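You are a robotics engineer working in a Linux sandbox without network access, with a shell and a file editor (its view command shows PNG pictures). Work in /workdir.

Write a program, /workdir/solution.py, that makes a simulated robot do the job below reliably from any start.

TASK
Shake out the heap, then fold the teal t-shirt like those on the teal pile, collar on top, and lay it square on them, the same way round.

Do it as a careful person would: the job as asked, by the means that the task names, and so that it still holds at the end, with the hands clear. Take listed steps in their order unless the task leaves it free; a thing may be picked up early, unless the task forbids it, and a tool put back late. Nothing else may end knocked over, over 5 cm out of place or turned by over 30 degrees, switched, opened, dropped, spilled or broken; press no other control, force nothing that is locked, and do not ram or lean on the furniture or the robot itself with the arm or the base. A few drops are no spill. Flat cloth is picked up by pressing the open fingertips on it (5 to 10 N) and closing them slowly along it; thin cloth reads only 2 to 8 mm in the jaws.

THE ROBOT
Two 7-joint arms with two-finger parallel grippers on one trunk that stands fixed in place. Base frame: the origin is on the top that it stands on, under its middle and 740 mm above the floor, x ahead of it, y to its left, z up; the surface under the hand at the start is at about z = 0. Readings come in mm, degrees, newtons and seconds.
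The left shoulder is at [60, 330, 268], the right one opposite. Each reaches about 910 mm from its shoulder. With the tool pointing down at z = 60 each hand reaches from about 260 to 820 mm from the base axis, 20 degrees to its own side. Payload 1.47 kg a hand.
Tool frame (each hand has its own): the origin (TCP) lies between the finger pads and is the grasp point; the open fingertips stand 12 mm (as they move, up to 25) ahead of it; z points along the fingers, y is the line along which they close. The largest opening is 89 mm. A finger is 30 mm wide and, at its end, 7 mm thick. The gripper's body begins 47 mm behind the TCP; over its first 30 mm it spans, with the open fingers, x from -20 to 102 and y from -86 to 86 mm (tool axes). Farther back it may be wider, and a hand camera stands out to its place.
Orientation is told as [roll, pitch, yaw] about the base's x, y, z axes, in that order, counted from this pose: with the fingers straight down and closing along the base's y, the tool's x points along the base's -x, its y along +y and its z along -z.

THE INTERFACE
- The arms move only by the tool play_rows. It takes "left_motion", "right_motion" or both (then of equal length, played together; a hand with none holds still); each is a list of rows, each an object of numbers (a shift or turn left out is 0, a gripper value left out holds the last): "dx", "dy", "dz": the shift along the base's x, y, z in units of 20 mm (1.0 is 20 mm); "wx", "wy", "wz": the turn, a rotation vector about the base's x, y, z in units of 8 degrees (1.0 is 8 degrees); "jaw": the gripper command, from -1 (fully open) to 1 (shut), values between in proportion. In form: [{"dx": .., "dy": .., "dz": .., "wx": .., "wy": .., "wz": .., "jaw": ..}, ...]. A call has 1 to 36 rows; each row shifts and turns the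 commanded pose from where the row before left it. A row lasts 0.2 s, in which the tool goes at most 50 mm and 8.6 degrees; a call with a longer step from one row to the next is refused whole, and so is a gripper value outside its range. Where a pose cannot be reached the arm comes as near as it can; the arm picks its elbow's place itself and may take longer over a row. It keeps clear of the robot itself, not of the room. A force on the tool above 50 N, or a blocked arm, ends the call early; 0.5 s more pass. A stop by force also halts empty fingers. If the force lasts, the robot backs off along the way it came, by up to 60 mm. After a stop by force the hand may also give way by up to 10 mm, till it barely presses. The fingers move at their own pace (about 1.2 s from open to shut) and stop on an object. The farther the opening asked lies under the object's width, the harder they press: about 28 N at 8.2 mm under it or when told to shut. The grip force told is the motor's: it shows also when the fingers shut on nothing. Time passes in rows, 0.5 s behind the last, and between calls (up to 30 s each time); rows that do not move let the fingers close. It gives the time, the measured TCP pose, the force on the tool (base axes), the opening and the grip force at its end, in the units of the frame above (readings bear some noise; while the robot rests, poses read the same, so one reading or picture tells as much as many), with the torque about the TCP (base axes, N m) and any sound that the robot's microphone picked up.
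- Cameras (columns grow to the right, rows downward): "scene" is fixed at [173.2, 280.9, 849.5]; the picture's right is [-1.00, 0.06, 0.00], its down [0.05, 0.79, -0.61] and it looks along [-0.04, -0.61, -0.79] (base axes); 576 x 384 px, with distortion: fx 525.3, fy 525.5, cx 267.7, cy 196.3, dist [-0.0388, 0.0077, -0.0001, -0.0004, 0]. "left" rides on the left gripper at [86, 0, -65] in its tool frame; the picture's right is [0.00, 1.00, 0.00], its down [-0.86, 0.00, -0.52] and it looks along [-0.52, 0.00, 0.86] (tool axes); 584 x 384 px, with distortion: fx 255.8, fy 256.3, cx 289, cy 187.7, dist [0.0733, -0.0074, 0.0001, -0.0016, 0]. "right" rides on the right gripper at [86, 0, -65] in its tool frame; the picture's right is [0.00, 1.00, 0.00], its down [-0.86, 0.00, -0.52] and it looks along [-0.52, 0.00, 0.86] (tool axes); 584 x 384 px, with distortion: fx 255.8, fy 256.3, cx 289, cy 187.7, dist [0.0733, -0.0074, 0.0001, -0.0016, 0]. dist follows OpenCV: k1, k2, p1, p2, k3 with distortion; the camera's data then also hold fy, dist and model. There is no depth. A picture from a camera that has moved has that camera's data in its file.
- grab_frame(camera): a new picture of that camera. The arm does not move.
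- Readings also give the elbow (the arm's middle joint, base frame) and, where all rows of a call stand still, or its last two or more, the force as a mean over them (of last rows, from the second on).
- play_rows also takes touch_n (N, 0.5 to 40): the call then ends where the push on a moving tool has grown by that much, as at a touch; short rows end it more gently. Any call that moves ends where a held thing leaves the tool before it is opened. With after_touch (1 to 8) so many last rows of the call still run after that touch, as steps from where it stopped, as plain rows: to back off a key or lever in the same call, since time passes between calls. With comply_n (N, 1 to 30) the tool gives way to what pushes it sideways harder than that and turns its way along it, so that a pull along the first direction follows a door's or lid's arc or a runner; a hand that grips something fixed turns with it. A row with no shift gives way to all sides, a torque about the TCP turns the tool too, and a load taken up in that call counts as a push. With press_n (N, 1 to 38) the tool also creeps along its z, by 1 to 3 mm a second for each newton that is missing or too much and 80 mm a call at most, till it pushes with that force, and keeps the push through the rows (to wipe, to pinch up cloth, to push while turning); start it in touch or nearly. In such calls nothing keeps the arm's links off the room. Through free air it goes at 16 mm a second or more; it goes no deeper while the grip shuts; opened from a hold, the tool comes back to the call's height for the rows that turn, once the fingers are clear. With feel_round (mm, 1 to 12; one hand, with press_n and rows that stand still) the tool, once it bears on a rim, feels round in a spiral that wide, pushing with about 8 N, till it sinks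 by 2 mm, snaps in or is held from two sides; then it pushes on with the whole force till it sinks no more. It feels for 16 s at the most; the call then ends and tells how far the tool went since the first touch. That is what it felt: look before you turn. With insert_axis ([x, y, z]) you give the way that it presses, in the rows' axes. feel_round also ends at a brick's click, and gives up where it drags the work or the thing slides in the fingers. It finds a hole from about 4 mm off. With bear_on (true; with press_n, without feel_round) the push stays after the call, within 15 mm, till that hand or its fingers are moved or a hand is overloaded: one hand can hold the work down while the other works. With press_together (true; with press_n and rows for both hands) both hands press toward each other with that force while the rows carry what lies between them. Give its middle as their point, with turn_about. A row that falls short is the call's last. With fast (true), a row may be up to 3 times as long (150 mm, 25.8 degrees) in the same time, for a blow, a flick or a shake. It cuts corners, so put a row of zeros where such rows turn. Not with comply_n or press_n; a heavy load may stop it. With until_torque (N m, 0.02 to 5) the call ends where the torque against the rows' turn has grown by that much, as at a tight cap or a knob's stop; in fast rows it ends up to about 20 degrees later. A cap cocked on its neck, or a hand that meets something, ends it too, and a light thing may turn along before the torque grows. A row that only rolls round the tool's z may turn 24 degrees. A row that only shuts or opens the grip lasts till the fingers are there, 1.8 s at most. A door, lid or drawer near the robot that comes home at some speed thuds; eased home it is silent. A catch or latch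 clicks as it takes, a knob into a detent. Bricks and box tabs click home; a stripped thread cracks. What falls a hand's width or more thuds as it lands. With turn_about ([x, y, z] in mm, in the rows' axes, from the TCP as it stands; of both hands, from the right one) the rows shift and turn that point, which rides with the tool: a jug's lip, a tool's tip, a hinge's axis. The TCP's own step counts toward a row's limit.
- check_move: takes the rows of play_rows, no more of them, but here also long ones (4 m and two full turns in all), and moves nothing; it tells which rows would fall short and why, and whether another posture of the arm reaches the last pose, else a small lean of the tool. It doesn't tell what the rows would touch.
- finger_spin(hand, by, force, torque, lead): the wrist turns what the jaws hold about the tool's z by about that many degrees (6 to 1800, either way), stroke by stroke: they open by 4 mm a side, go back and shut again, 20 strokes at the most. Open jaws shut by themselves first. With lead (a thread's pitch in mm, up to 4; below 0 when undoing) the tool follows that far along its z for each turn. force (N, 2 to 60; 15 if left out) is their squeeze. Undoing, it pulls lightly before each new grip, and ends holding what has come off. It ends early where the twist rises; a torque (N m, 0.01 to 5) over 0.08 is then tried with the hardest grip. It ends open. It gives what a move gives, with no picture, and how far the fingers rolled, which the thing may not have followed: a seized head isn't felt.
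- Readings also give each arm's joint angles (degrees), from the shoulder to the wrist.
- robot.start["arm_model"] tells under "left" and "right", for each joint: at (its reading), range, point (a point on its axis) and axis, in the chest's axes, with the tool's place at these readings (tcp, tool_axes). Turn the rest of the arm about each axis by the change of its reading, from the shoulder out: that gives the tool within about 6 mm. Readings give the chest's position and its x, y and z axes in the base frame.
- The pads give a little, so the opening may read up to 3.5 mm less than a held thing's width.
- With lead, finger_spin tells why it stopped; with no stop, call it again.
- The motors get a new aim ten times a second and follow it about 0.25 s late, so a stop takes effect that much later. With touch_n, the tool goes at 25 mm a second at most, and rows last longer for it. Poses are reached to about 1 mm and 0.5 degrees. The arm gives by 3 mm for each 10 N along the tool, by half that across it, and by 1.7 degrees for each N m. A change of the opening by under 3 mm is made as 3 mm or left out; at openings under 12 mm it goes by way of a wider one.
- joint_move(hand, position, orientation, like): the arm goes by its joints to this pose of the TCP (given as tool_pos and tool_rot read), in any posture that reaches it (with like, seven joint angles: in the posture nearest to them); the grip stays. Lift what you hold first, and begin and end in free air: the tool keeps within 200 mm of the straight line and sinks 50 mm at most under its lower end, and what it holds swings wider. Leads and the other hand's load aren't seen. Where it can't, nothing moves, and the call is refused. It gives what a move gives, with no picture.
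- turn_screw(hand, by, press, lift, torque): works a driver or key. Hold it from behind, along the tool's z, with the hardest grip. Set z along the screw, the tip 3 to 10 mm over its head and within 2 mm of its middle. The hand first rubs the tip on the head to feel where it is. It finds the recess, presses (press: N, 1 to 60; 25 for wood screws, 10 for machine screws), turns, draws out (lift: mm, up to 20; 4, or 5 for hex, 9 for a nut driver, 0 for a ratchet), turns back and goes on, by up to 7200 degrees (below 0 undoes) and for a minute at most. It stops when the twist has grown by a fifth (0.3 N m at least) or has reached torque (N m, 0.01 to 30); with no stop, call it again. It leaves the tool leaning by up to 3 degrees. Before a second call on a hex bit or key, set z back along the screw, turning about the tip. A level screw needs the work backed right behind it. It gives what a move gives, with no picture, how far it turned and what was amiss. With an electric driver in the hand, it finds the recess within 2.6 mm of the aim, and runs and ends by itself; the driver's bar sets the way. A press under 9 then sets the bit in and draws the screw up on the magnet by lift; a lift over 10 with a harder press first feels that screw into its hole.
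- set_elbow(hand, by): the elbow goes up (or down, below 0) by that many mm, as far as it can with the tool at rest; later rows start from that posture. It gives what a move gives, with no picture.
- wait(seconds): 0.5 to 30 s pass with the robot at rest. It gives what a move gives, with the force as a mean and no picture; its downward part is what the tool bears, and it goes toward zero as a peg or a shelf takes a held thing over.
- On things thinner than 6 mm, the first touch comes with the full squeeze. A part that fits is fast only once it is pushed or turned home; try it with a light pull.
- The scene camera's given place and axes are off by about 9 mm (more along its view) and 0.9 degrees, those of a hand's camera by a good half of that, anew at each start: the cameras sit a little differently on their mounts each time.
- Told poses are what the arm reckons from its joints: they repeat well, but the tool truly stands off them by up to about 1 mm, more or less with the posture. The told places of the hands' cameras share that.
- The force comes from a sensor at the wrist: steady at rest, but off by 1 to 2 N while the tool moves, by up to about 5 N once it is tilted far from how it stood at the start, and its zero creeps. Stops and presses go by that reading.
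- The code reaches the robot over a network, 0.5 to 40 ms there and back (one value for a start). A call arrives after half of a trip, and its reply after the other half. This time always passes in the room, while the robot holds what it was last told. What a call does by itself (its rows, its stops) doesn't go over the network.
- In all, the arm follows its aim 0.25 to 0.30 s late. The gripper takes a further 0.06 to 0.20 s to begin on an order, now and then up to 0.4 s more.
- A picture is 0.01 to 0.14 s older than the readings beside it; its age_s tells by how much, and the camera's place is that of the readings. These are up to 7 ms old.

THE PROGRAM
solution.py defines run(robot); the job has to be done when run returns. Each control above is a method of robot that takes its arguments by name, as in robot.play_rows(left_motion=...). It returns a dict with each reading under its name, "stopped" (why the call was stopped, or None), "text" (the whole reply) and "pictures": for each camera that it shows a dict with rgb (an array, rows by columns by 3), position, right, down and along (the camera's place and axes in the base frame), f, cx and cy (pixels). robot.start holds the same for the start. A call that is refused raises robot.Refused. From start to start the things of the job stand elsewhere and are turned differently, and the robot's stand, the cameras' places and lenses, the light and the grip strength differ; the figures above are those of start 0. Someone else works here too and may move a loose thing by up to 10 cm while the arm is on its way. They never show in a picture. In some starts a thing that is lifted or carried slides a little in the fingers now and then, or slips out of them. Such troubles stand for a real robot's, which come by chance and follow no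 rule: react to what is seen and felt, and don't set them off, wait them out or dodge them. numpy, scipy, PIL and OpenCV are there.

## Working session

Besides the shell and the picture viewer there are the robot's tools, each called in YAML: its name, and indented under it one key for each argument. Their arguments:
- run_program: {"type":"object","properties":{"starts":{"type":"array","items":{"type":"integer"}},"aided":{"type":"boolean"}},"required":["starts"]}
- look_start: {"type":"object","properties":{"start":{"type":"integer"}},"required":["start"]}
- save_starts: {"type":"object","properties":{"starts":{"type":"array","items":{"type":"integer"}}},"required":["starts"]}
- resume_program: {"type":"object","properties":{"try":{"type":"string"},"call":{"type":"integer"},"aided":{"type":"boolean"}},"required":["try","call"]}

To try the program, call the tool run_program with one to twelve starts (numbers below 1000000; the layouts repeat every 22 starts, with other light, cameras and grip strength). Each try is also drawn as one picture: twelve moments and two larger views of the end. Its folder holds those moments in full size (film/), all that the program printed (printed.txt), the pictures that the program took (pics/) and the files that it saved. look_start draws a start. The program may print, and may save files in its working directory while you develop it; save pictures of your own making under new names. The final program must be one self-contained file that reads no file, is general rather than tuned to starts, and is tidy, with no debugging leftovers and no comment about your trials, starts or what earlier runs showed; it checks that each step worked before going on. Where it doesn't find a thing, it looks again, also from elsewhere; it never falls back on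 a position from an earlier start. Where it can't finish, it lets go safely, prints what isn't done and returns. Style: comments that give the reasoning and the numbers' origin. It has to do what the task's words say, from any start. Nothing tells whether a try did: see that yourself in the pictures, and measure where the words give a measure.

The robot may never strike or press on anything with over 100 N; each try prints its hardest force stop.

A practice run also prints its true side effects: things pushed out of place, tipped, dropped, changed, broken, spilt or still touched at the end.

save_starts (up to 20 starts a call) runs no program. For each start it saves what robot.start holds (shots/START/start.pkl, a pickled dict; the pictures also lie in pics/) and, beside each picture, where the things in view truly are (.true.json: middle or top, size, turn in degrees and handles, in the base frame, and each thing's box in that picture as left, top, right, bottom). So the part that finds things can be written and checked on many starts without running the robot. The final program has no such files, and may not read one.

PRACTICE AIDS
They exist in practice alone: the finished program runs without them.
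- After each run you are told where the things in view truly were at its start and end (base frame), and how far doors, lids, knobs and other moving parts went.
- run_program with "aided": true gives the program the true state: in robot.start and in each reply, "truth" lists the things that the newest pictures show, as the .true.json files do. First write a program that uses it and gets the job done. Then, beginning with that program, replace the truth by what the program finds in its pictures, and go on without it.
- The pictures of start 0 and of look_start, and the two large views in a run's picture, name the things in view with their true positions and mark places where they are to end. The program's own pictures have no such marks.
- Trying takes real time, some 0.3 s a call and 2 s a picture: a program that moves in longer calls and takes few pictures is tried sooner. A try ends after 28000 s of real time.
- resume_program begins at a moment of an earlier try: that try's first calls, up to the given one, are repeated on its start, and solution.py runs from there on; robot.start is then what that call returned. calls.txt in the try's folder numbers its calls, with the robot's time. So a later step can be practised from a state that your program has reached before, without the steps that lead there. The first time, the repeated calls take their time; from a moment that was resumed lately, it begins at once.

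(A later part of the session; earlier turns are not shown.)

```bash
cd /workdir/dev; sed -n 290,520p e_job.py; cat dbg.py mock.py t_mock2.py story.py top.py last.sh
```

```text
            return False
        note("hold", "strip")
        self.face_up = sight.printed > 800
        self.hang()
        self.lay_lengthwise({h: uv - [15, 0] for h, uv in points.items()})
        return True

    def take_corners(self, sight):
        """Takes the shirt by corners of its outline, whichever part of it they may be."""
        arms, corners, was_laid = self.arms, sight.corners(), self.laid is not None
        middle = places(sight.mask).mean(0)

        def ranked(reach):
            return sorted(corners, key=lambda c: -reach(c[0]) - 70 * min(c[2], 1.2))

        self.guesses += 1
        tangled = was_laid and sight.area < 66000
        if self.held and self.guesses <= 4 and not tangled:
            keeper = self.held[0]
            best = ranked(lambda xy: xy[0] if was_laid else norm(xy - arms.pose[keeper].p[:2]))
            note("corners", [(np.round(c[0]).tolist(), round(c[2], 2)) for c in best])
            for corner in best[:2]:
                if self.take_pair([corner_grip(corner)]):
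                    self.hang()
                    self.lay()
                    fresh = OTHER[keeper]
                    self.let_go([keeper if was_laid or arms.gap(fresh) < max(5.2, arms.gap(keeper) - 1) else fresh])
                    return
        if self.held:
            self.put_down()
        best = ranked(lambda xy: xy[0])
        if self.guesses <= 4 and not tangled:
            partners = [c for c in best[1:] if c[2] > 0.55 and norm(c[0] - best[0][0]) > (260 if was_laid else 380)]
            for partner in partners[:2]:
                hands = self.take_pair([corner_grip(best[0]), corner_grip(partner)])
                if hands:
                    self.hang()
                    self.lay()
                    self.let_go(hands[1:])
                    return
        for corner in (best if was_laid else ranked(lambda xy: norm(xy - middle)))[:6]:
            for hand in HANDS if corner[0][1] > -220 else HANDS[::-1]:
                grips = {hand: corner_grip(corner)}
                self.withdraw({OTHER[hand]: aside(OTHER[hand])})
                poses = self.plan_pinch(grips, {hand: 90 * SIDE[hand]}, lambda p: {hand: self.trail_path(hand, p[hand])[:2]})
                if poses:
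                    self.pinch(poses, grips)
                    return self.trail()
        raise Trouble("no corner of the shirt is in reach")

    def open_out(self, sight):
        laid, points, self.sides_folded = self.laid, self.sides_folded, None
        lie = self.matcher.fit(sight, *laid.ends, laid.expected) if laid else None
        note("lie", sight, lie)
        if points and self.take_strip(sight, points):
            return
        if laid and self.held and laid.span < 330 and sight.area > 85000 and self.take_shoulder(sight):
            return
        if lie and lie.match > 0.78:
            self.judge_face(sight, lie)
            if self.take_side(sight, lie) or (laid.span > 385 and self.take_hem(sight, lie)):
                return
        self.take_corners(sight)

    # ---- folding
    def fold_sides(self, points):
        end, paths = min(393.0, self.far - 62), {}
        for hand in HANDS:
            wide = STRIP[1] - (11 if points[hand][1] < MIDDLE[1] else 2)
            marks = ((end - 18, 385), (end - wide, wide + 31), (end - wide + 50, wide - 24), (end - 23, 62, -20), (end, 38, -25))
            paths[hand] = [self.abreast(*mark)[hand] for mark in marks]
        self.arms.go(paths, step=26)
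        self.check_grips()
        self.let_go(HANDS, 30)
        self.laid, self.sides_folded, self.guesses = None, points, 0

    def neat_strip(self, sight):
        """The sight as a strip of the right size with the print in its place, or None."""
        if self.held or sight.printed < 1600:
            return None
        strip = Folded(sight.mask, sight.print_, heading(sight.print_.mean(0) - places(sight.mask).mean(0)))
        faults = np.abs(np.r_[(strip.size - STRIP) / (20, 16), strip.sticks_out / 14, (1 - strip.filled) / 0.1, (strip.gear - STRIP_GEAR) / 22])
        if faults[0] < 4:
            note("block", strip, np.round(faults * 100).astype(int))
        return strip if faults.max() < LENIENT + max(0, self.rounds - 20) / 40 else None

    def half_fold_paths(self, poses, strip, ahead):
        """The hands' ways from the strip's middle to the pile; a mark is a block, mm ahead of its middle, height and lean."""
        marks = [(strip, ahead + a, z, lean) for a, z, lean in ((0, 45, 0), (55, 140, 8), (155, 250, 18), (205, 315, 22))]
        marks += [(self.pile, *mark) for mark in ((135, 315, 20), (135, 265, 20), (95, 248, 15), (15, 190, 10), (-76, 103, 0), (-94, 81, 0))]
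        stops = np.array([[*block.point(a, 0), z, block.heading, lean] for block, a, z, lean in marks])
        stops = np.vstack([stops[:1]] + [np.linspace(a, b, 2 + int(abs(b[3] - a[3]) / 20))[1:] for a, b in zip(stops, stops[1:])])
        half, paths = norm(poses["left"].p - poses["right"].p) / 2, {h: [] for h in HANDS}
        for *middle, now, lean in stops:
            pair = {h: poses[h].spun(poses[h].yaw + now - strip.heading).but(p=middle + at(SIDE[h] * half * way(now + 90), 0)) for h in HANDS}
            common = lean * way(now)
            for h in HANDS:
                wrist = pair[h].but(lean=pair[h].lean + common).back(269).p
                inward, farthest = self.arms.foot[h] - wrist[:2], np.sqrt(670 ** 2 - (wrist[2] - 268) ** 2)
                common += unit(inward) * np.degrees((np.clip(norm(inward), 215, farthest) - norm(inward)) / 260)
            for h in HANDS:
                paths[h].append(pair[h].but(lean=pair[h].lean + common, by=at(-18 * np.radians(common), 0)))
        return paths

    def fold_onto_pile(self, strip):
        ahead, half = strip.gear[0] - (HALF_V - GEAR[1]), strip.size[1] / 2 - 20
        grips = {h: Grip(strip.point(ahead, SIDE[h] * half), strip.heading, 0, 50) for h in HANDS}
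        self.withdraw({h: ready(h) for h in HANDS})
        poses = self.plan_pinch(grips, {h: 90 * SIDE[h] + strip.heading for h in HANDS}, lambda p: self.half_fold_paths(p, strip, ahead))
        if not poses:
            raise Trouble("the arms can't make the half fold")
        note("hold", "half")
        self.pinch(poses, grips)
        self.arms.go(self.half_fold_paths(poses, strip, ahead), step=26)
        self.check_grips()
        self.let_go(HANDS, 30)
        self.withdraw({"left": aside("left"), "right": ready("right")})

    # ---- laying it on the pile
    def leave_pile(self, pose):
        if not any(self.arms.move({"right": [pose, pose.but(z=220)]}) for _ in range(3)):
            raise Trouble("the right hand can't leave the pile")

    def drag_pile(self, stops):
        """Drags the pile through these places with the open fingertips pressed on it."""
        arms = self.arms
        path = [Pose(at(block.point(35, -35), PILE_TOP + 14), block.heading - 180) for block in [self.pile] + stops]
        arms.go({"right": [path[0].back(200), path[0]]}, {"right": OPEN})
        arms.play({"right": [{}] * 8}, press_n=11)
        arms.go({"right": [pose.but(z=arms.pose["right"].p[2]) for pose in path[1:]]}, step=10)
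        self.pile = stops[-1]
        self.leave_pile(path[-1].back(30))

    def push_pile(self, goal, side):
        """Pushes the pile's bottom shirt with both open fingertips, on the side that lies so many degrees from the collar's."""
        start, depth = self.pile, np.abs(way(side)) @ PILE_SIZE / 2 + 10
        turn = wrap(goal.heading - start.heading)
        outward, sideways = (goal.middle - start.middle) @ rotation(start.heading + turn / 2 + side)
        offset = np.clip((depth * sideways - 88 ** 2 * np.radians(turn)) / outward, -45, 45)

        def pose(block, off):
            out = block.heading + side
            return Pose(at(block.middle + rotation(out) @ [depth + 18 + off, offset], 19), out - 180, -15 * way(out))

        note("push", start, goal, side, float(offset))
        self.arms.go({"right": [pose(start, 35).but(z=220), pose(start, 35)]}, {"right": OPEN})
        self.arms.go({"right": [pose(start, 0), pose(goal, 0)]}, step=10)
        self.pile = goal
        self.leave_pile(pose(goal, 20))

    def bend(self):
        """Where the pile's way turns, between the column and the leaflets."""
        (x, y), turn = self.pile_home.middle, self.pile_home.heading
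        return Block([max(x, 277), y + 5], turn * np.clip(1 - (277 - x) / 150, 0, 1), PILE_SIZE)

    def fetch_pile(self, strip):
        self.withdraw({"left": aside("left")})
        self.find_pile()
        self.pile_home = self.pile
        stage = Block([min(330, self.far - 162), strip.corners()[:, 1].min() - 125], 0, PILE_SIZE)
        self.drag_pile([self.bend(), stage])
        self.find_pile()

    def on_pile(self):
        """Where the packet and the pile's top shirt lie now."""
        plan, guess = self.pile_view().plan(PILE_TOP + 12), Block(self.pile.middle, self.pile.heading, PACKET)
        note("scene", self.robot)
        seen = min(gears(plan), key=lambda xy: norm(xy - guess.point(*PACKET_GEAR)), default=None)
        if seen is None:
            raise Trouble("the shirt's print doesn't show on the pile")
        mask = max(patches(shirts(plan), 20000), key=lambda m: read(m, seen)[0])
        note("union", Folded(mask, places(yellow(plan) & mask), self.pile.heading))
        return stacked(mask, guess.moved(seen - guess.point(*PACKET_GEAR)), self.pile)

    def deliver(self, strip):
        self.sides_folded = None
        self.fetch_pile(strip)
        self.fold_onto_pile(strip)
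        shirt, pile = self.on_pile()
        note("on pile", shirt, pile, pile.local(shirt.middle), wrap(shirt.heading - pile.heading))
        for goal, side in ((self.bend(), 90), (self.pile_home, 0)):
            if norm(goal.middle - self.pile.middle) > 20:
                self.push_pile(goal, side)
                shirt, self.pile = self.on_pile()
                note("on pile", shirt, self.pile, self.pile.local(shirt.middle), wrap(shirt.heading - self.pile.heading), self.pile_home)

    def work(self):
        for self.rounds in range(ROUNDS):
            try:
                sight = self.look_down()
                if sight is None:
                    raise Trouble("the shirt isn't seen")
                strip = self.neat_strip(sight)
                if strip:
                    note("lie", sight, None)
                    return self.deliver(strip)
                self.open_out(sight)
            except Trouble as why:
                note("trouble", why)
                self.put_down()
        raise Trouble("the shirt didn't come to lie folded on the pile")


def run(robot):
    job = Job(robot)
    note("job", job)
    try:
        job.survey()
        job.find_pile()
        job.clear_towel()
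        job.work()
    except Trouble as why:
        print("Not done:", why)
        job.put_down()
        note("lie", job.look_down(), None)
    try:
        job.return_towel()
    except Trouble as why:
        print("Not done:", why)
import time, pickle, os, sys, numpy as np
import a_base
np.set_printoptions(suppress=True,precision=1,linewidth=170,legacy='1.25')
T0=time.time(); N=[0]; TRUTH=[None]; LOG=[None]; JOB=[None]
def note(tag,*a):
    if LOG[0] is None: LOG[0]=open('log.txt','w',buffering=1)
    f=LOG[0]
    if tag in('play','swing'):
        l=a[0].reply
        print(f"[{time.time()-T0:.0f}|{l['clock']}|c{a[0].robot._n-1}] {tag}",*a[1:],file=f)
        for h in('left','right'): print('    ',h[0],a[0].measured(h),'F',l[h+'_contact_force'],'gap',l[h+'_finger_gap'],l[h+'_grip_force'],[round(x) for x in l[h+'_joint angles']],file=f)
        ex=[x for x in l['text'].split('\n') if not x.startswith(('left_','right_','chest','clock','left joints','right joints','stops so far'))]
        if ex and ex[0] and not 'changed by as much' in ex[0]: print('  !! ',ex,file=f)
    elif tag=='job': JOB[0]=a[0]
    elif tag=='scene':
        r=a[0].grab_frame(camera='scene'); note('look',r['pictures']['scene'],r.get('truth'),np.zeros(6))
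    elif tag=='look':
        N[0]+=1; TRUTH[0]=a[1]
        pickle.dump((a[0],a[1],a[2]),open(f'v{N[0]:03d}.pkl','wb'))
        t=[t for t in a[1] or [] if t['name']=='teal t-shirt']
        j=JOB[0]
        print('look',N[0],f'c{j.robot._n-1}' if j else '',*( [np.array(t[0]['own_corners']).astype(int).tolist(),'neck',t[0]['neck'],t[0]['lies_open']] if t else []),file=f)
        if j: pickle.dump({k:v for k,v in j.__dict__.items() if k not in('robot','arms','matcher')}|{'pose':j.arms.pose},open(f's{N[0]:03d}.pkl','wb'))
    elif tag=='lie':
        s,l=a
        if s is None: return
        pickle.dump((np.packbits(s.mask),np.packbits(s.known),s.printed,None if l is None else (l.numbers,l.match)),open(f'l{N[0]:03d}.pkl','wb'))
        print('# lie','area',int(s.mask.sum()*4/1000),'print',s.printed,*([l.numbers,round(l.match,3),l.crease().astype(int).tolist()] if l else []),file=f)
    else: print('#',tag,*[round(float(x),2) if isinstance(x,float) else x for x in a],file=f)
def start_no(): return int(os.getcwd().split('start')[-1].split('_')[0])
a_base.HOOK[0]=note
def restore(robot,run,look):
    """The job as it stood at that look of that run."""
    import e_job
    st=pickle.load(open(f'/workdir/shots/{int(run.split("start")[1])%22}/start.pkl','rb'))
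    robot.start={**st,**robot.wait(seconds=0.5)}
    job=e_job.Job(robot); d=pickle.load(open(f'/workdir/runs/{run}/s{look:03d}.pkl','rb'))
    job.arms.pose=d.pop('pose'); job.__dict__.update(d); note('job',job); N[0]=look-1
    return job
"""A stand-in robot that only follows rows and replays saved pictures: catches crashes before a real try."""
import sys,pickle,os,numpy as np
sys.path.insert(0,'/workdir/dev')
from a_base import *
class Mock:
    class Refused(Exception): pass
    def __init__(s,start,pics):
        s.start=pickle.load(open(f'/workdir/shots/{start}/start.pkl','rb')); s.r={k:v for k,v in s.start.items() if k not in('pictures','arm_model')}; s.r['stopped']=None; s.r['text']=''; s._n=0; s.pics=list(pics)
        s.R={h:Rotation.from_euler('xyz',s.r[h+'_tool_rot'],degrees=True) for h in HANDS}
    def play_rows(s,**k):
        s._n+=1; r=dict(s.r); r['stopped']=None
        ls=[len(k[h+'_motion']) for h in HANDS if h+'_motion' in k]; assert len(set(ls))==1 and 1<=ls[0]<=36,ls
        for h in HANDS:
            rows=k.get(h+'_motion',[])
            if 'touch_n' in k: rows=rows[:4]; r['stopped']='changed by as much'
            for w in rows:
                d=20*np.array([w.get(x,0) for x in('dx','dy','dz')]); t=8*np.array([w.get(x,0) for x in('wx','wy','wz')]); m=3 if k.get('fast') else 1
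                assert norm(d)<=50*m and norm(t)<=8.6*m,(d,t)
                r[h+'_tool_pos']=list(r[h+'_tool_pos']+d); s.R[h]=Rotation.from_rotvec(t,degrees=True)*s.R[h]
                if 'jaw' in w: r[h+'_finger_gap']=max(4.5,(1-w['jaw'])/2*OPEN)
            r[h+'_tool_rot']=list(s.R[h].as_euler('xyz',degrees=True))
        r['clock']=round(r['clock']+.2*ls[0]+.55,1); s.r=r; return r
    def joint_move(s,hand,position,orientation,like):
        s._n+=1; s.r=dict(s.r); s.r[hand+'_tool_pos']=position; s.r[hand+'_tool_rot']=orientation; s.R[hand]=Rotation.from_euler('xyz',orientation,degrees=True); return s.r
    def check_move(s,**k): s._n+=1; return {'text':'every row is in reach'}
    def grab_frame(s,camera):
        s._n+=1; p=pickle.load(open(s.pics.pop(0) if len(s.pics)>1 else s.pics[0],'rb')); return {'pictures':{camera:p[0]},'truth':p[1]}
    def wait(s,seconds): s._n+=1; return s.r
import sys,os,traceback
d='/tmp/m_start'+sys.argv[1]; os.makedirs(d,exist_ok=True); os.chdir(d); sys.path.insert(0,'/workdir/dev'); sys.path.insert(0,'/workdir')
import dbg,mock,solution
dbg.start_no=lambda:int(sys.argv[1])
r='/workdir/runs/'
if os.environ.get('BLIND'):
    import e_job,c_shape
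    e_job.Job.find_pile=lambda s:(s.pile_view(),None)[1]

R=mock.Mock(int(sys.argv[1])%22,[r+a+'.pkl' for a in sys.argv[2:]]); solution.run(R); print(R.r['clock'])
"""story.py run starts  -> one row of overhead views per start, with the fitted lie drawn"""
import sys,glob,pickle,cv2,numpy as np,re,os
sys.path.insert(0,'/workdir/dev')
import vis
from c_shape import *
args=sys.argv[1:]
def opt(k,d):
    if k in args:
        i=args.index(k); v=args[i+1]; del args[i:i+2]; return v
    return d
s=float(opt('-s',2)); cols=int(opt('-c',5)); first=int(opt('-f',11)); last=int(opt('-l',999)); X=(-20,560); Y=(-350,370)
ims=[];lab=[]
for st in args[1].split(','):
    d=f'/workdir/runs/{args[0]}_start{st}'
    log=open(d+'/log.txt').read()
    for f in sorted(glob.glob(d+'/l0*.pkl')):
        n=int(f[-7:-4])
        if not first<=n<=last: continue
        c,t,m=pickle.load(open(f'{d}/v{n:03d}.pkl','rb')); V=View(c,m); c=dict(c,position=V.at,right=V.axes[0],down=V.axes[1],along=V.axes[2])
        im=vis.ortho(c,5,X,Y,s,False); im=np.clip(255*(im/max(60,np.percentile(im,85)*1.1))**.7,0,255).astype(np.uint8)
        P=lambda p:(int((Y[1]-p[1])/s),int((X[1]-p[0])/s))
        _,_,pr,l=pickle.load(open(f,'rb'))
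        if l:
            lie=Lie(*l[0])
            for p in lie.place(EDGE)[::2]: cv2.circle(im,P(p),0,(255,255,255) if l[1]>.8 else (0,0,0),-1)
        for q in t or []:
            if q['name']=='teal t-shirt':
                for k,p in enumerate(q['own_corners']+[q['neck']]): cv2.circle(im,P(p),4,[(0,0,255),(0,0,255),(255,0,255),(255,0,255),(0,255,255)][k],1)
        seg=re.split(r'\nlook %d '%n,log)[1].split('\nlook ')[0]
        for mm in re.finditer(r'# pinch (.*)',seg):
            for h,v in re.findall(r"'(left|right)': <\[([^\]]*)\]",mm.group(1)):
                cv2.drawMarker(im,P([float(x) for x in v.split()]),(0,255,0) if h=='left' else (255,128,0),cv2.MARKER_TILTED_CROSS,10,2)
        act=' '.join(re.findall(r'# hold (\w+)',seg)+['T']*seg.count('# trouble'))
        ims.append(im); lab.append(f'{st}:{n} '+(f'{l[1]:.2f} ' if l else '')+act)
    while len(ims)%cols: ims.append(np.zeros_like(ims[0])); lab.append('')
vis.sheet(ims,cols,'/workdir/pics/a.png',labels=lab)
"""top.py run:start:v ... : close view of the packet on the pile with the pile's true box (215x244) and visible box"""
import sys,glob,pickle,cv2,numpy as np
sys.path.insert(0,'/workdir/dev')
import vis
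from c_shape import *
args=sys.argv[1:]; cols=4
if '-c' in args: i=args.index('-c'); cols=int(args[i+1]); del args[i:i+2]
ims=[];lab=[];s=0.8
for a in args:
    r,sts,vs=a.split(':')
    for st in sts.split(','):
      for v in vs.split(','):
        fs=sorted(glob.glob(f'/workdir/runs/{r}_start{st}/v*.pkl')); v=int(v)
        f=fs[v] if v<0 else f'/workdir/runs/{r}_start{st}/v{v:03d}.pkl'
        c,t,m=pickle.load(open(f,'rb')); V=View(c,m); c=dict(c,position=V.at,right=V.axes[0],down=V.axes[1],along=V.axes[2])
        sh=[q for q in t or [] if q['name']=='teal t-shirt']; pl=sorted([q for q in t or [] if q['name'].startswith('folded')],key=lambda q:-q['centre'][2])
        mid=sh[0]['centre'] if sh else [300,-200,55]
        X=(mid[0]-175,mid[0]+175); Y=(mid[1]-175,mid[1]+175)
        im=vis.ortho(c,mid[2],X,Y,s,False); im=np.clip(255*(im/max(60,np.percentile(im,85)*.9))**.9,0,255).astype(np.uint8)
        P=lambda p:(int((Y[1]-p[1])/s),int((X[1]-p[0])/s))
        if pl and pl[0]['centre'][2]>20:
            for size,col in(([222,197],(0,255,255)),([244,215],(0,128,255))):
                cv2.polylines(im,[np.array([P(p) for p in Block(pl[0]['centre'][:2],pl[0]['yaw']+90,size).corners()])],True,col,1)
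        for q in sh:
            cv2.polylines(im,[np.array([P(p) for p in q['corners']])],True,(255,255,255),1)
            for k,p in enumerate(q['own_corners']+[q['neck']]): cv2.circle(im,P(p),4,[(0,0,255),(0,0,255),(255,0,255),(255,0,255),(0,255,255)][k],1)
        ims.append(im[:436,:436]); lab.append(f'{r}:{st}:{f[-7:-4]} top {sh[0]["top_z"] if sh else ""}')
vis.sheet(ims,cols,'/workdir/pics/a.png',labels=lab)
cd /workdir; date; d=$(ls -d runs/* | tail -1); echo $d; grep  '^#\|^look\|!!' $d/log.txt | cut -c1-${2:-190} | tail -${1:-60}; tail -3 $d/log.txt | head -1
```

```bash
cd /workdir/dev; ls ../runs | tail -30; python story.py 025 0,13 -s 2.4 -c 6; cp ../pics/a.png ../pics/b.png; python top.py 033:21:-1,-3,-5 032:21:-1 ; cat ../solution.py
```

```text
026_start0
026_start1
026_start10
026_start13
026_start17
026_start18
026_start19
026_start2
026_start21
026_start3
026_start4
026_start6
027_start0
027_start1
027_start10
027_start13
027_start18
027_start21
027_start22
027_start23
027_start32
027_start40
027_start43
027_start5
028_start21
029_start21
030_start21
031_start5
032_start21
033_start21
import sys; sys.path.insert(0,'/workdir/dev'); import dbg
from e_job import *
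import e_job
def run(robot):
    k=dbg.start_no()
    look={21:16,12:21,20:21,5:18}[k]
    job=dbg.restore(robot,f'025_start{k}',look)
    e_job.ROUNDS=1; e_job.LENIENT=3
    try: job.work()
    except Trouble as why: print(why)
```

View /workdir/pics/b.png

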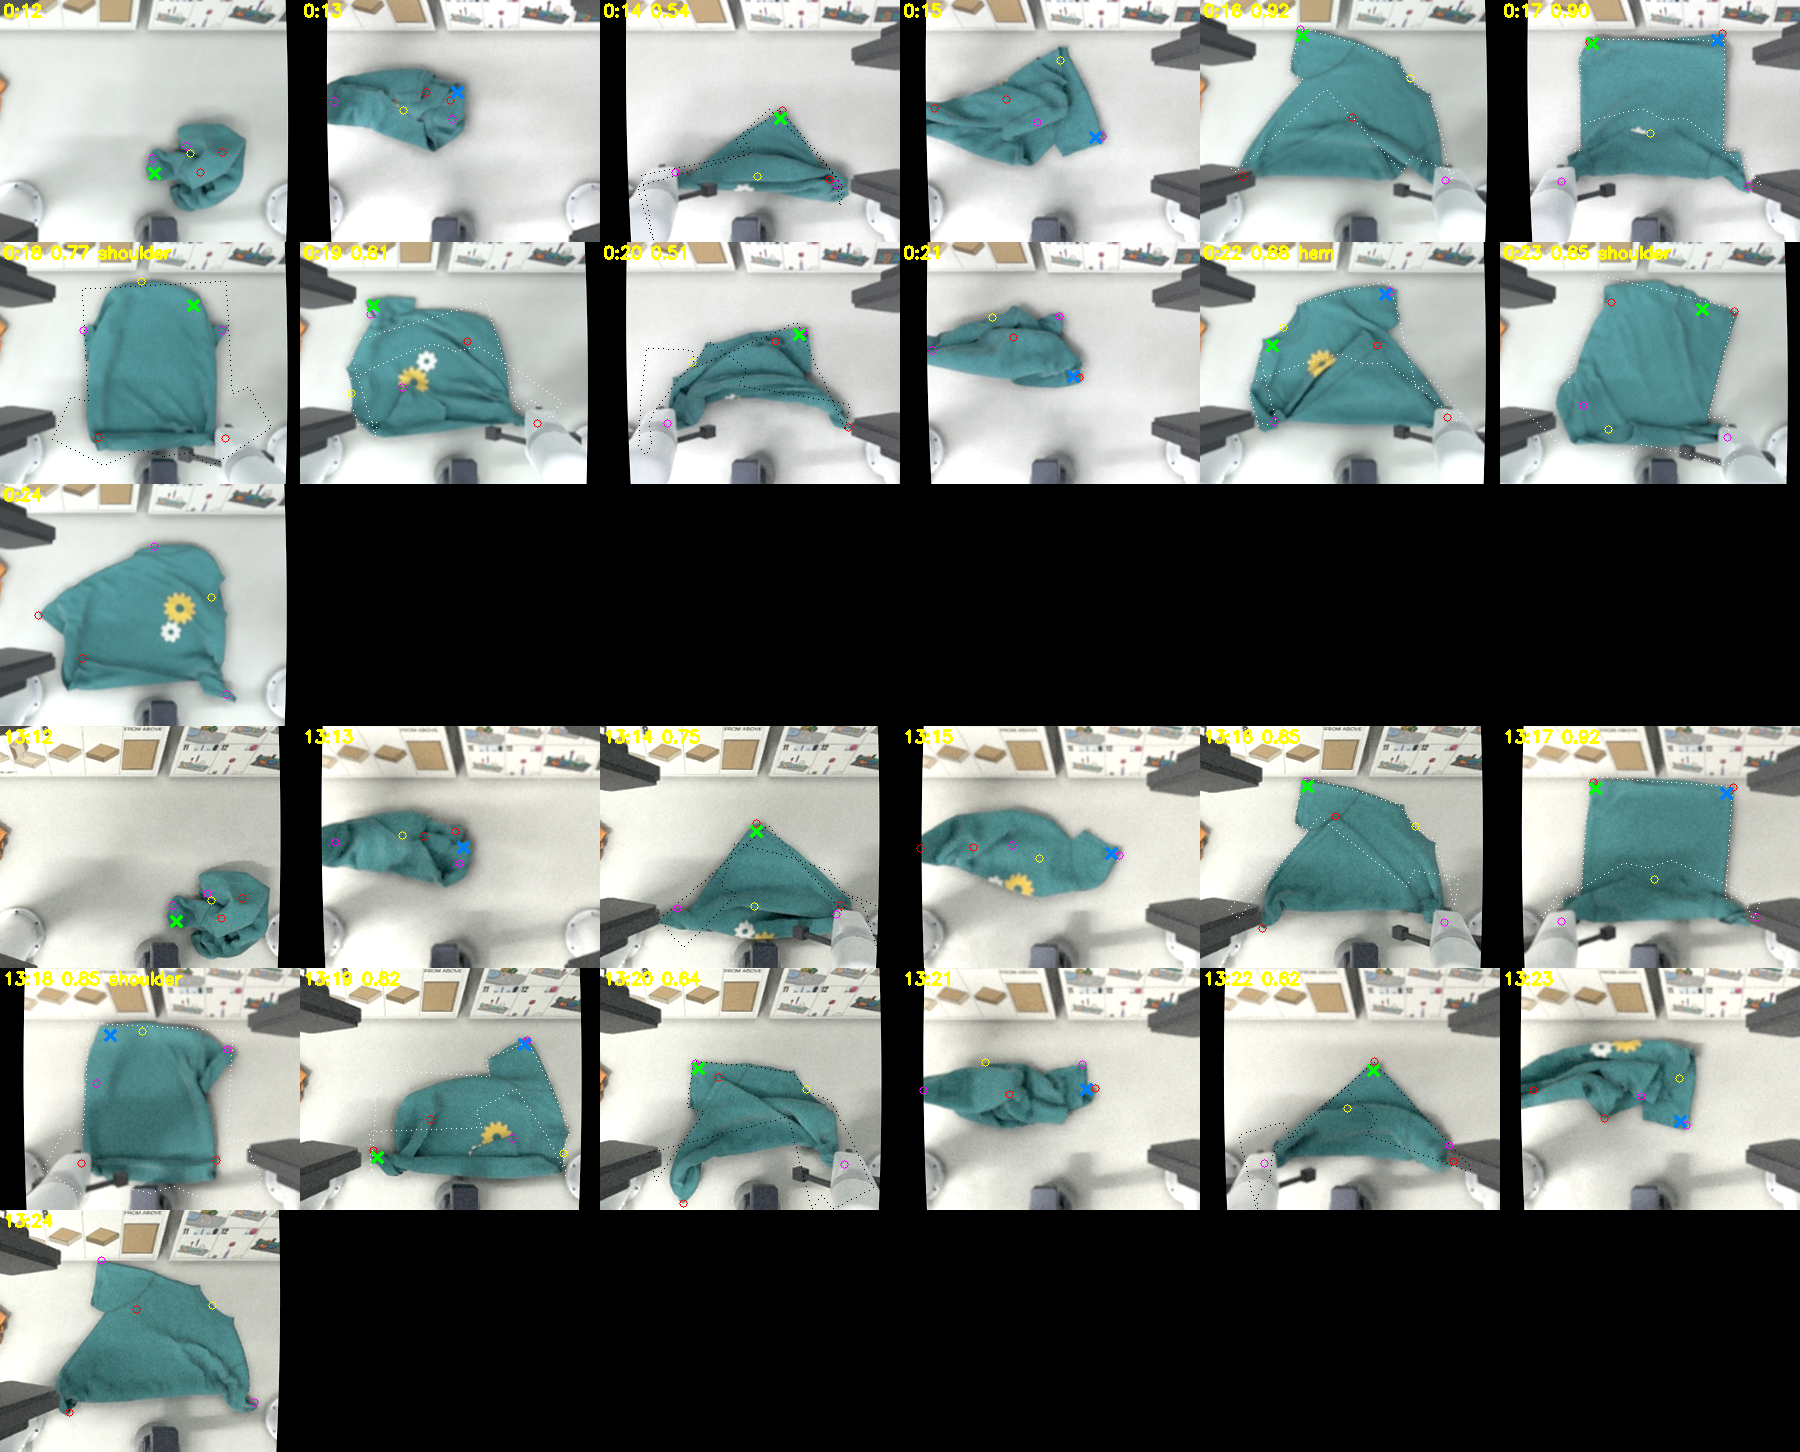

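View /workdir/pics/a.png

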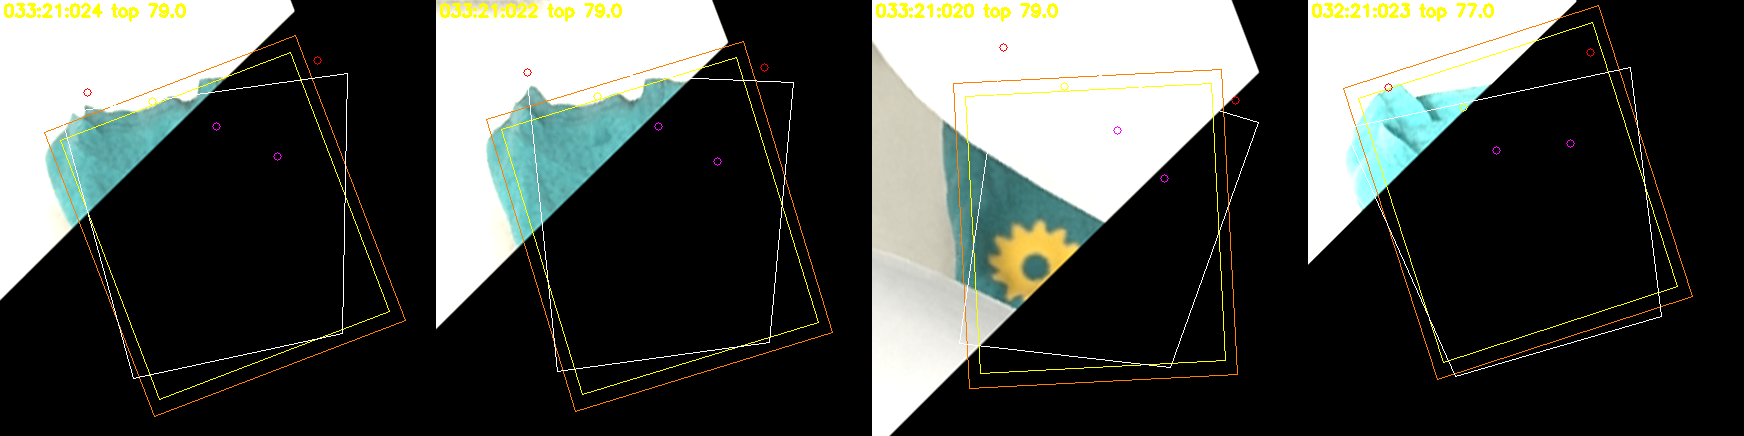

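```bash
cd /workdir/dev; ls -d ../runs/025*; python story.py 025 21,12,20,8 -s 2.4 -c 6; cp ../pics/a.png ../pics/b.png; python top.py 033:21:-2,-6 032:21:-2,-4 
```

```text
../runs/025_start0
../runs/025_start12
../runs/025_start13
../runs/025_start15
../runs/025_start16
../runs/025_start17
../runs/025_start18
../runs/025_start19
../runs/025_start20
../runs/025_start21
../runs/025_start5
../runs/025_start8
```

View /workdir/pics/b.png

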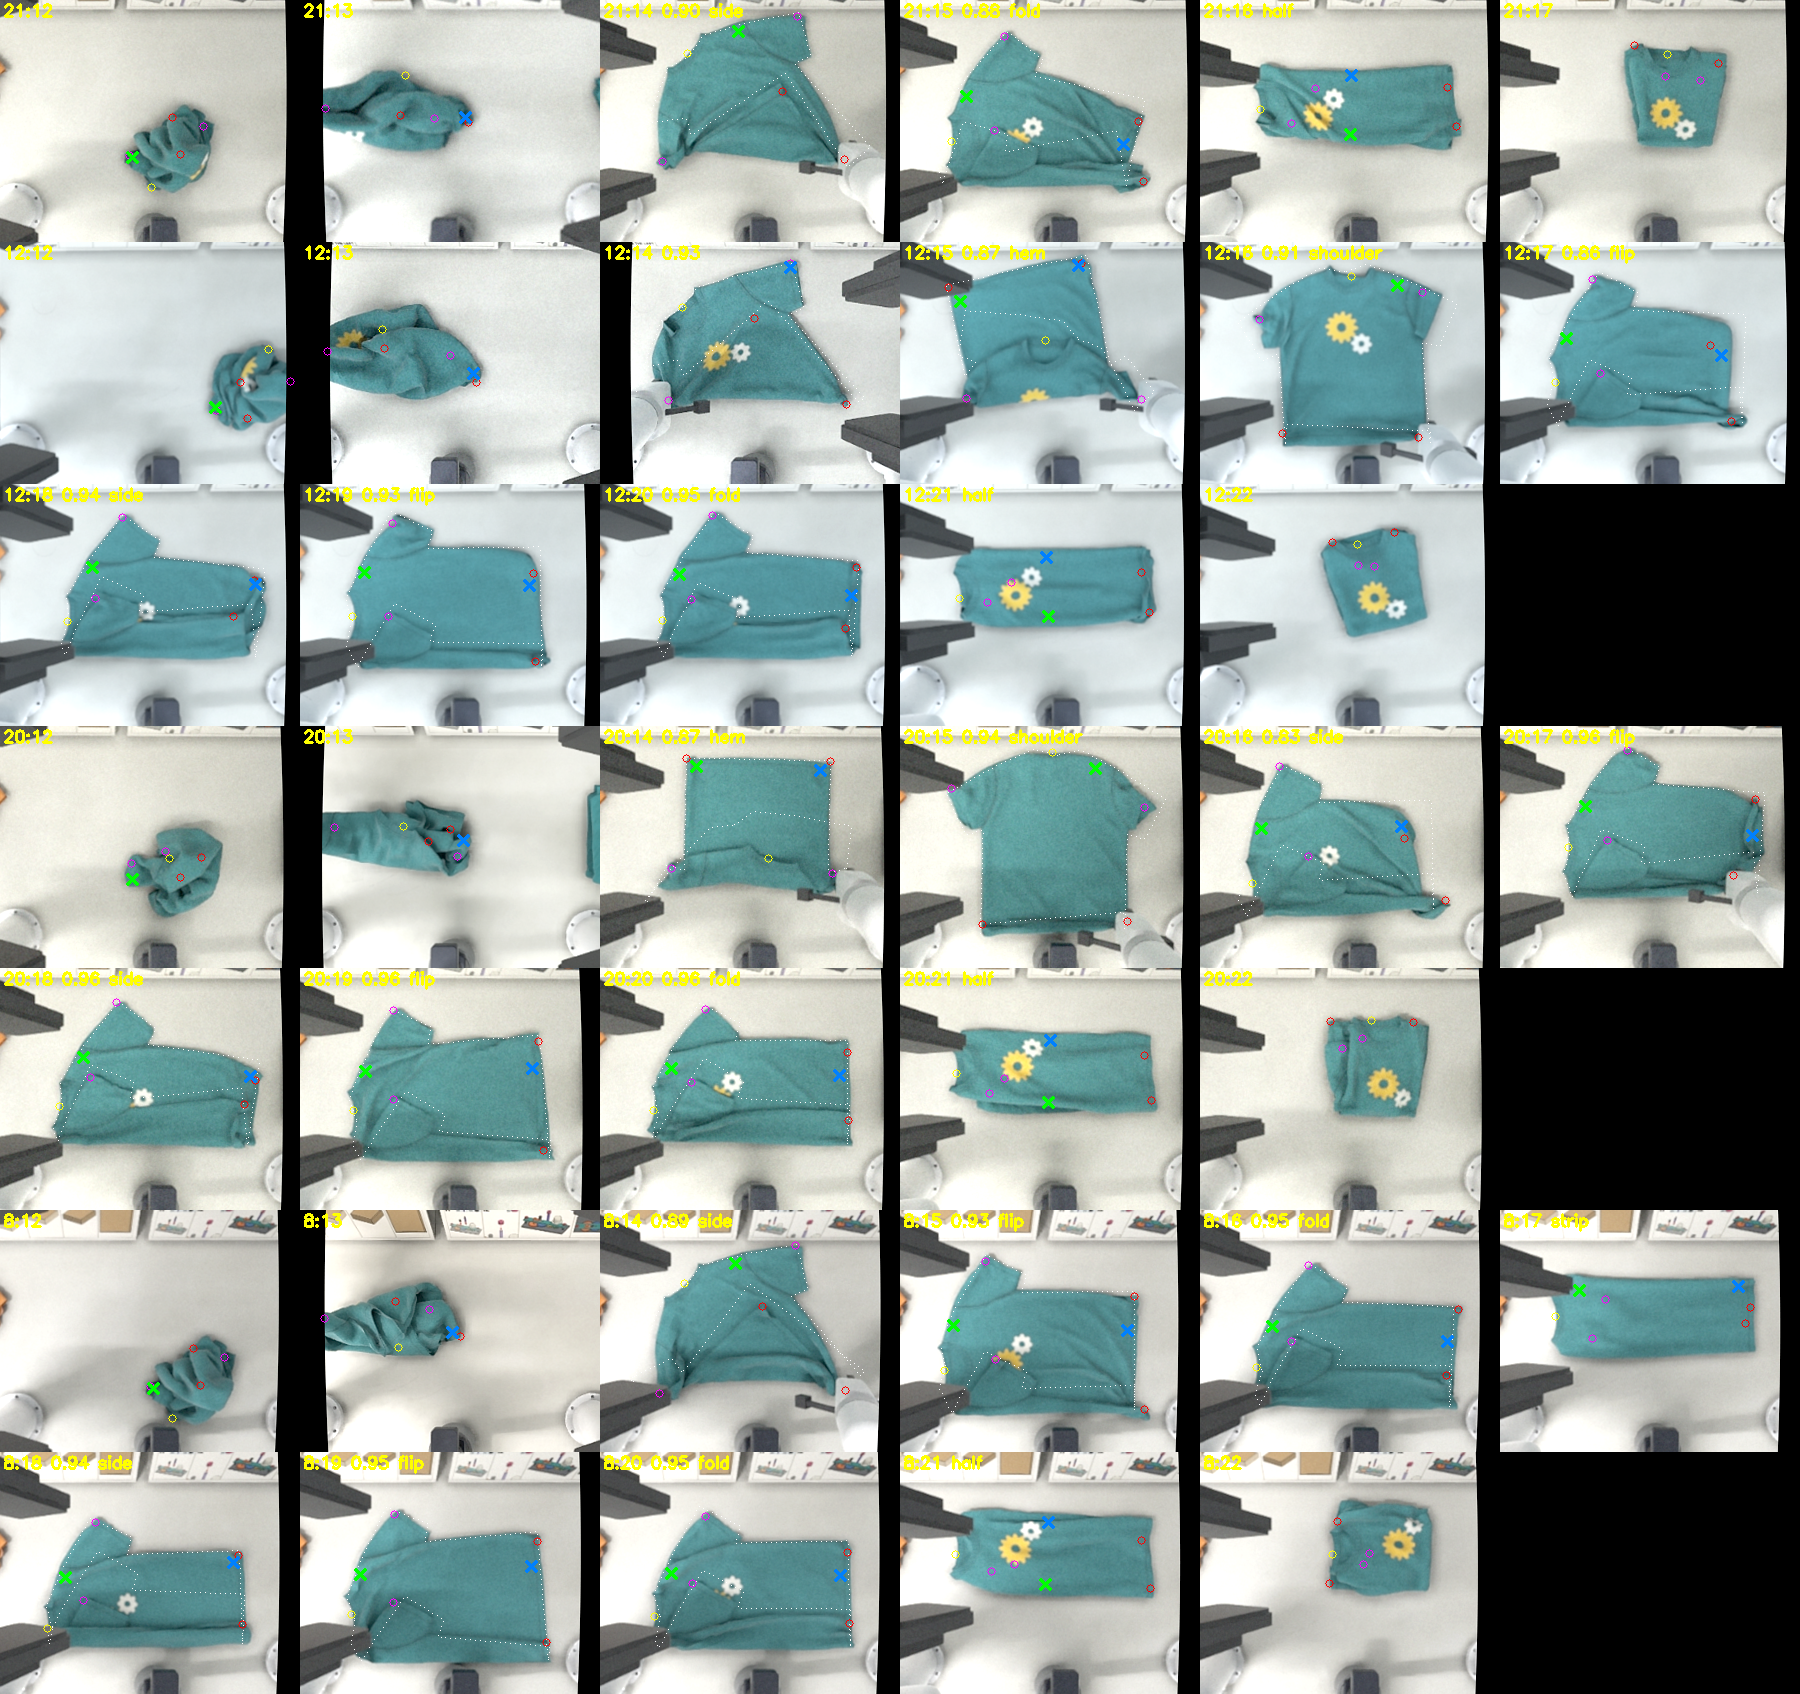

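View /workdir/pics/a.png

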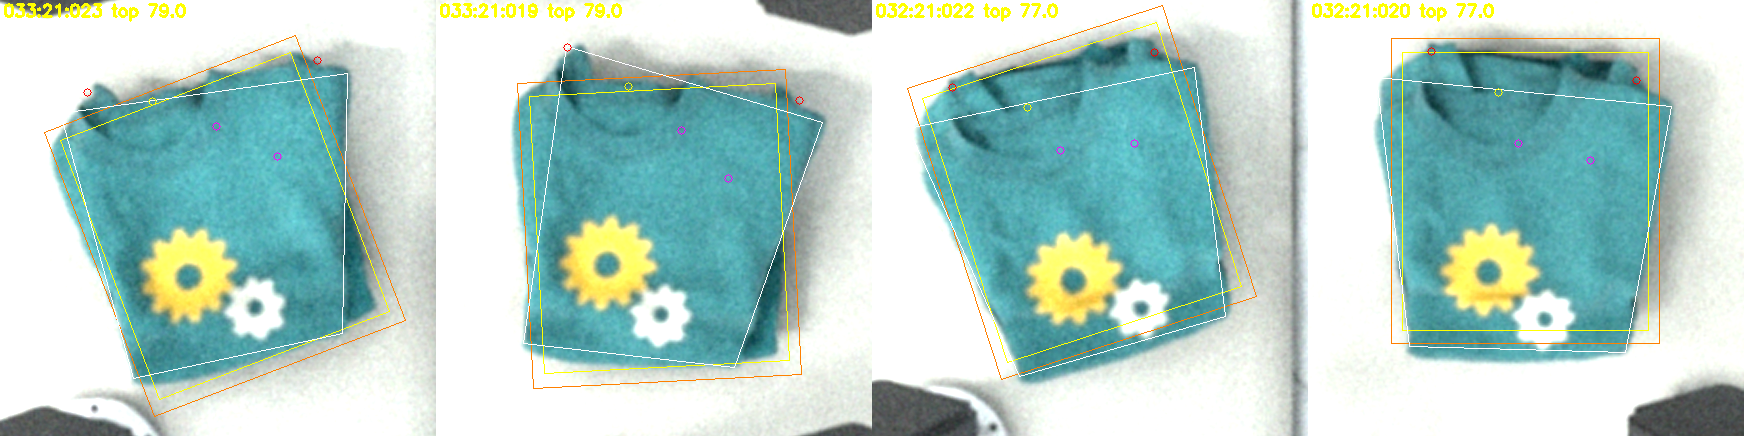

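```bash
cd /workdir/dev; nproc; free -g | head -2; for s in 12 20 8 15 5; do echo == $s; grep '^# block\|^# hold\|^# trouble\|^look' ../runs/025_start$s/log.txt | tail -7 | cut -c1-200; done; python top.py 025:12,20,8,15:22 025:5:19 031:5:-1,-2,-3 
```

```text
2
               total        used        free      shared  buff/cache   available
Mem:               3           0           3           0           0           3
== 12
look 23 c179 [[420, 51, 12], [443, -96, 25], [365, -10, 23], [361, -49, 11]] neck [414.0, -9.0, 11.0] 0.27
# hold tow -105 [[324.0, -140.0], [286.0, -323.0], [236.0, -456.0], [200.0, -559.0], [206.0, -647.0]] [13.  5. -2. -3.  8.]
look 24 c190 [[321, -464, 53], [303, -586, 43], [255, -541, 67], [248, -562, 60]] neck [305.0, -553.0, 50.0] 0.27
look 25 c191 [[321, -464, 53], [303, -586, 43], [255, -541, 67], [248, -562, 60]] neck [305.0, -553.0, 50.0] 0.27
look 26 c196 [[321, -464, 53], [303, -586, 43], [255, -541, 67], [248, -562, 60]] neck [305.0, -553.0, 50.0] 0.27
look 27 c204 [[321, -464, 53], [303, -586, 43], [255, -541, 67], [248, -562, 60]] neck [305.0, -553.0, 50.0] 0.27
look 28 c211 [[321, -464, 53], [303, -586, 43], [255, -541, 67], [248, -562, 60]] neck [305.0, -553.0, 50.0] 0.27
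== 20
# block <[322. -51.] -1.5 [223. 228.]> fill 0.97 out 10 gear [-38.9 -19.1] [ 75 156  73  34  32 128]
look 23 c183 [[432, 57, 20], [429, -142, 8], [392, -20, 16], [366, 28, 11]] neck [434.0, -41.0, 10.0] 0.3
# hold tow -90 [[319.0, -145.0], [309.0, -203.0], [301.0, -277.0], [294.0, -374.0], [287.0, -504.0]] [-2. -4. -5. -5. -3.]
look 24 c193 [[406, -261, 8], [381, -439, 43], [363, -394, 56], [341, -298, 24]] neck [398.0, -428.0, 44.0] 0.29
look 25 c194 [[406, -261, 8], [381, -439, 43], [363, -394, 56], [341, -298, 24]] neck [398.0, -428.0, 44.0] 0.29
look 26 c199 [[406, -261, 8], [381, -439, 43], [363, -394, 56], [341, -298, 24]] neck [398.0, -428.0, 44.0] 0.29
look 27 c207 [[406, -261, 8], [381, -439, 43], [363, -394, 56], [341, -298, 24]] neck [398.0, -428.0, 44.0] 0.29
== 8
look 24 c192 [[307, -486, 9], [265, -608, 43], [210, -509, 68], [207, -538, 46]] neck [277.0, -547.0, 35.0] 0.26
look 25 c193 [[307, -486, 9], [265, -608, 43], [210, -509, 68], [207, -538, 46]] neck [277.0, -547.0, 35.0] 0.26
# hold tow -175.45 [[69.0, -534.0], [68.0, -534.0], [67.0, -534.0], [66.0, -534.0], [66.0, -534.0]] [-4. -4. -4. -4. -4.]
look 26 c201 [[286, -492, 9], [243, -612, 45], [188, -511, 68], [185, -540, 46]] neck [256.0, -552.0, 37.0] 0.26
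look 27 c202 [[286, -492, 9], [243, -612, 45], [188, -511, 68], [185, -540, 46]] neck [256.0, -552.0, 37.0] 0.26
look 28 c207 [[286, -492, 9], [243, -612, 45], [188, -511, 68], [185, -540, 46]] neck [256.0, -552.0, 37.0] 0.26
look 29 c214 [[286, -492, 9], [243, -612, 45], [188, -511, 68], [185, -540, 46]] neck [256.0, -552.0, 37.0] 0.26
== 15
look 27 c202 [[350, -446, 22], [301, -591, 48], [278, -518, 50], [288, -501, 49]] neck [340.0, -565.0, 43.0] 0.28
# hold tow 90.53 [[237.0, -452.0], [237.0, -450.0], [237.0, -449.0], [237.0, -448.0], [237.0, -446.0]] [-4. -4. -4. -4. -4.]
look 28 c210 [[357, -427, 12], [306, -581, 47], [280, -501, 47], [291, -477, 50]] neck [342.0, -536.0, 43.0] 0.29
look 29 c211 [[357, -427, 12], [306, -581, 47], [280, -501, 47], [291, -477, 50]] neck [342.0, -536.0, 43.0] 0.29
# hold tow -87.35 [[227.0, -611.0], [226.0, -619.0], [226.0, -626.0], [226.0, -634.0], [225.0, -641.0]] [-6. -6. -6. -6. -6.]
look 30 c222 [[350, -471, 40], [304, -642, 46], [274, -560, 47], [287, -534, 48]] neck [337.0, -596.0, 43.0] 0.29
look 31 c230 [[350, -471, 40], [304, -642, 46], [274, -560, 47], [287, -534, 48]] neck [337.0, -596.0, 43.0] 0.29
== 5
look 24 c161 [[310, -274, 18], [355, -413, 43], [337, -391, 54], [283, -403, 61]] neck [377.0, -396.0, 46.0] 0.26
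# hold tow 92.38 [[247.0, -383.0], [244.0, -379.0], [241.0, -376.0], [239.0, -372.0], [236.0, -368.0]] [34. 34. 34. 34. 34.]
look 25 c170 [[307, -273, 16], [354, -414, 46], [333, -385, 50], [263, -362, 47]] neck [361.0, -377.0, 43.0] 0.27
look 26 c171 [[307, -273, 16], [354, -414, 46], [333, -385, 50], [263, -362, 47]] neck [361.0, -377.0, 43.0] 0.27
# hold tow -94.15 [[318.0, -495.0], [321.0, -501.0], [325.0, -507.0], [329.0, -513.0], [333.0, -518.0]] [38. 38. 38. 38. 38.]
look 27 c182 [[305, -272, 16], [357, -413, 43], [352, -419, 57], [263, -363, 45]] neck [384.0, -408.0, 46.0] 0.28
look 28 c189 [[305, -272, 16], [357, -413, 43], [352, -419, 57], [263, -363, 45]] neck [384.0, -408.0, 46.0] 0.28
```

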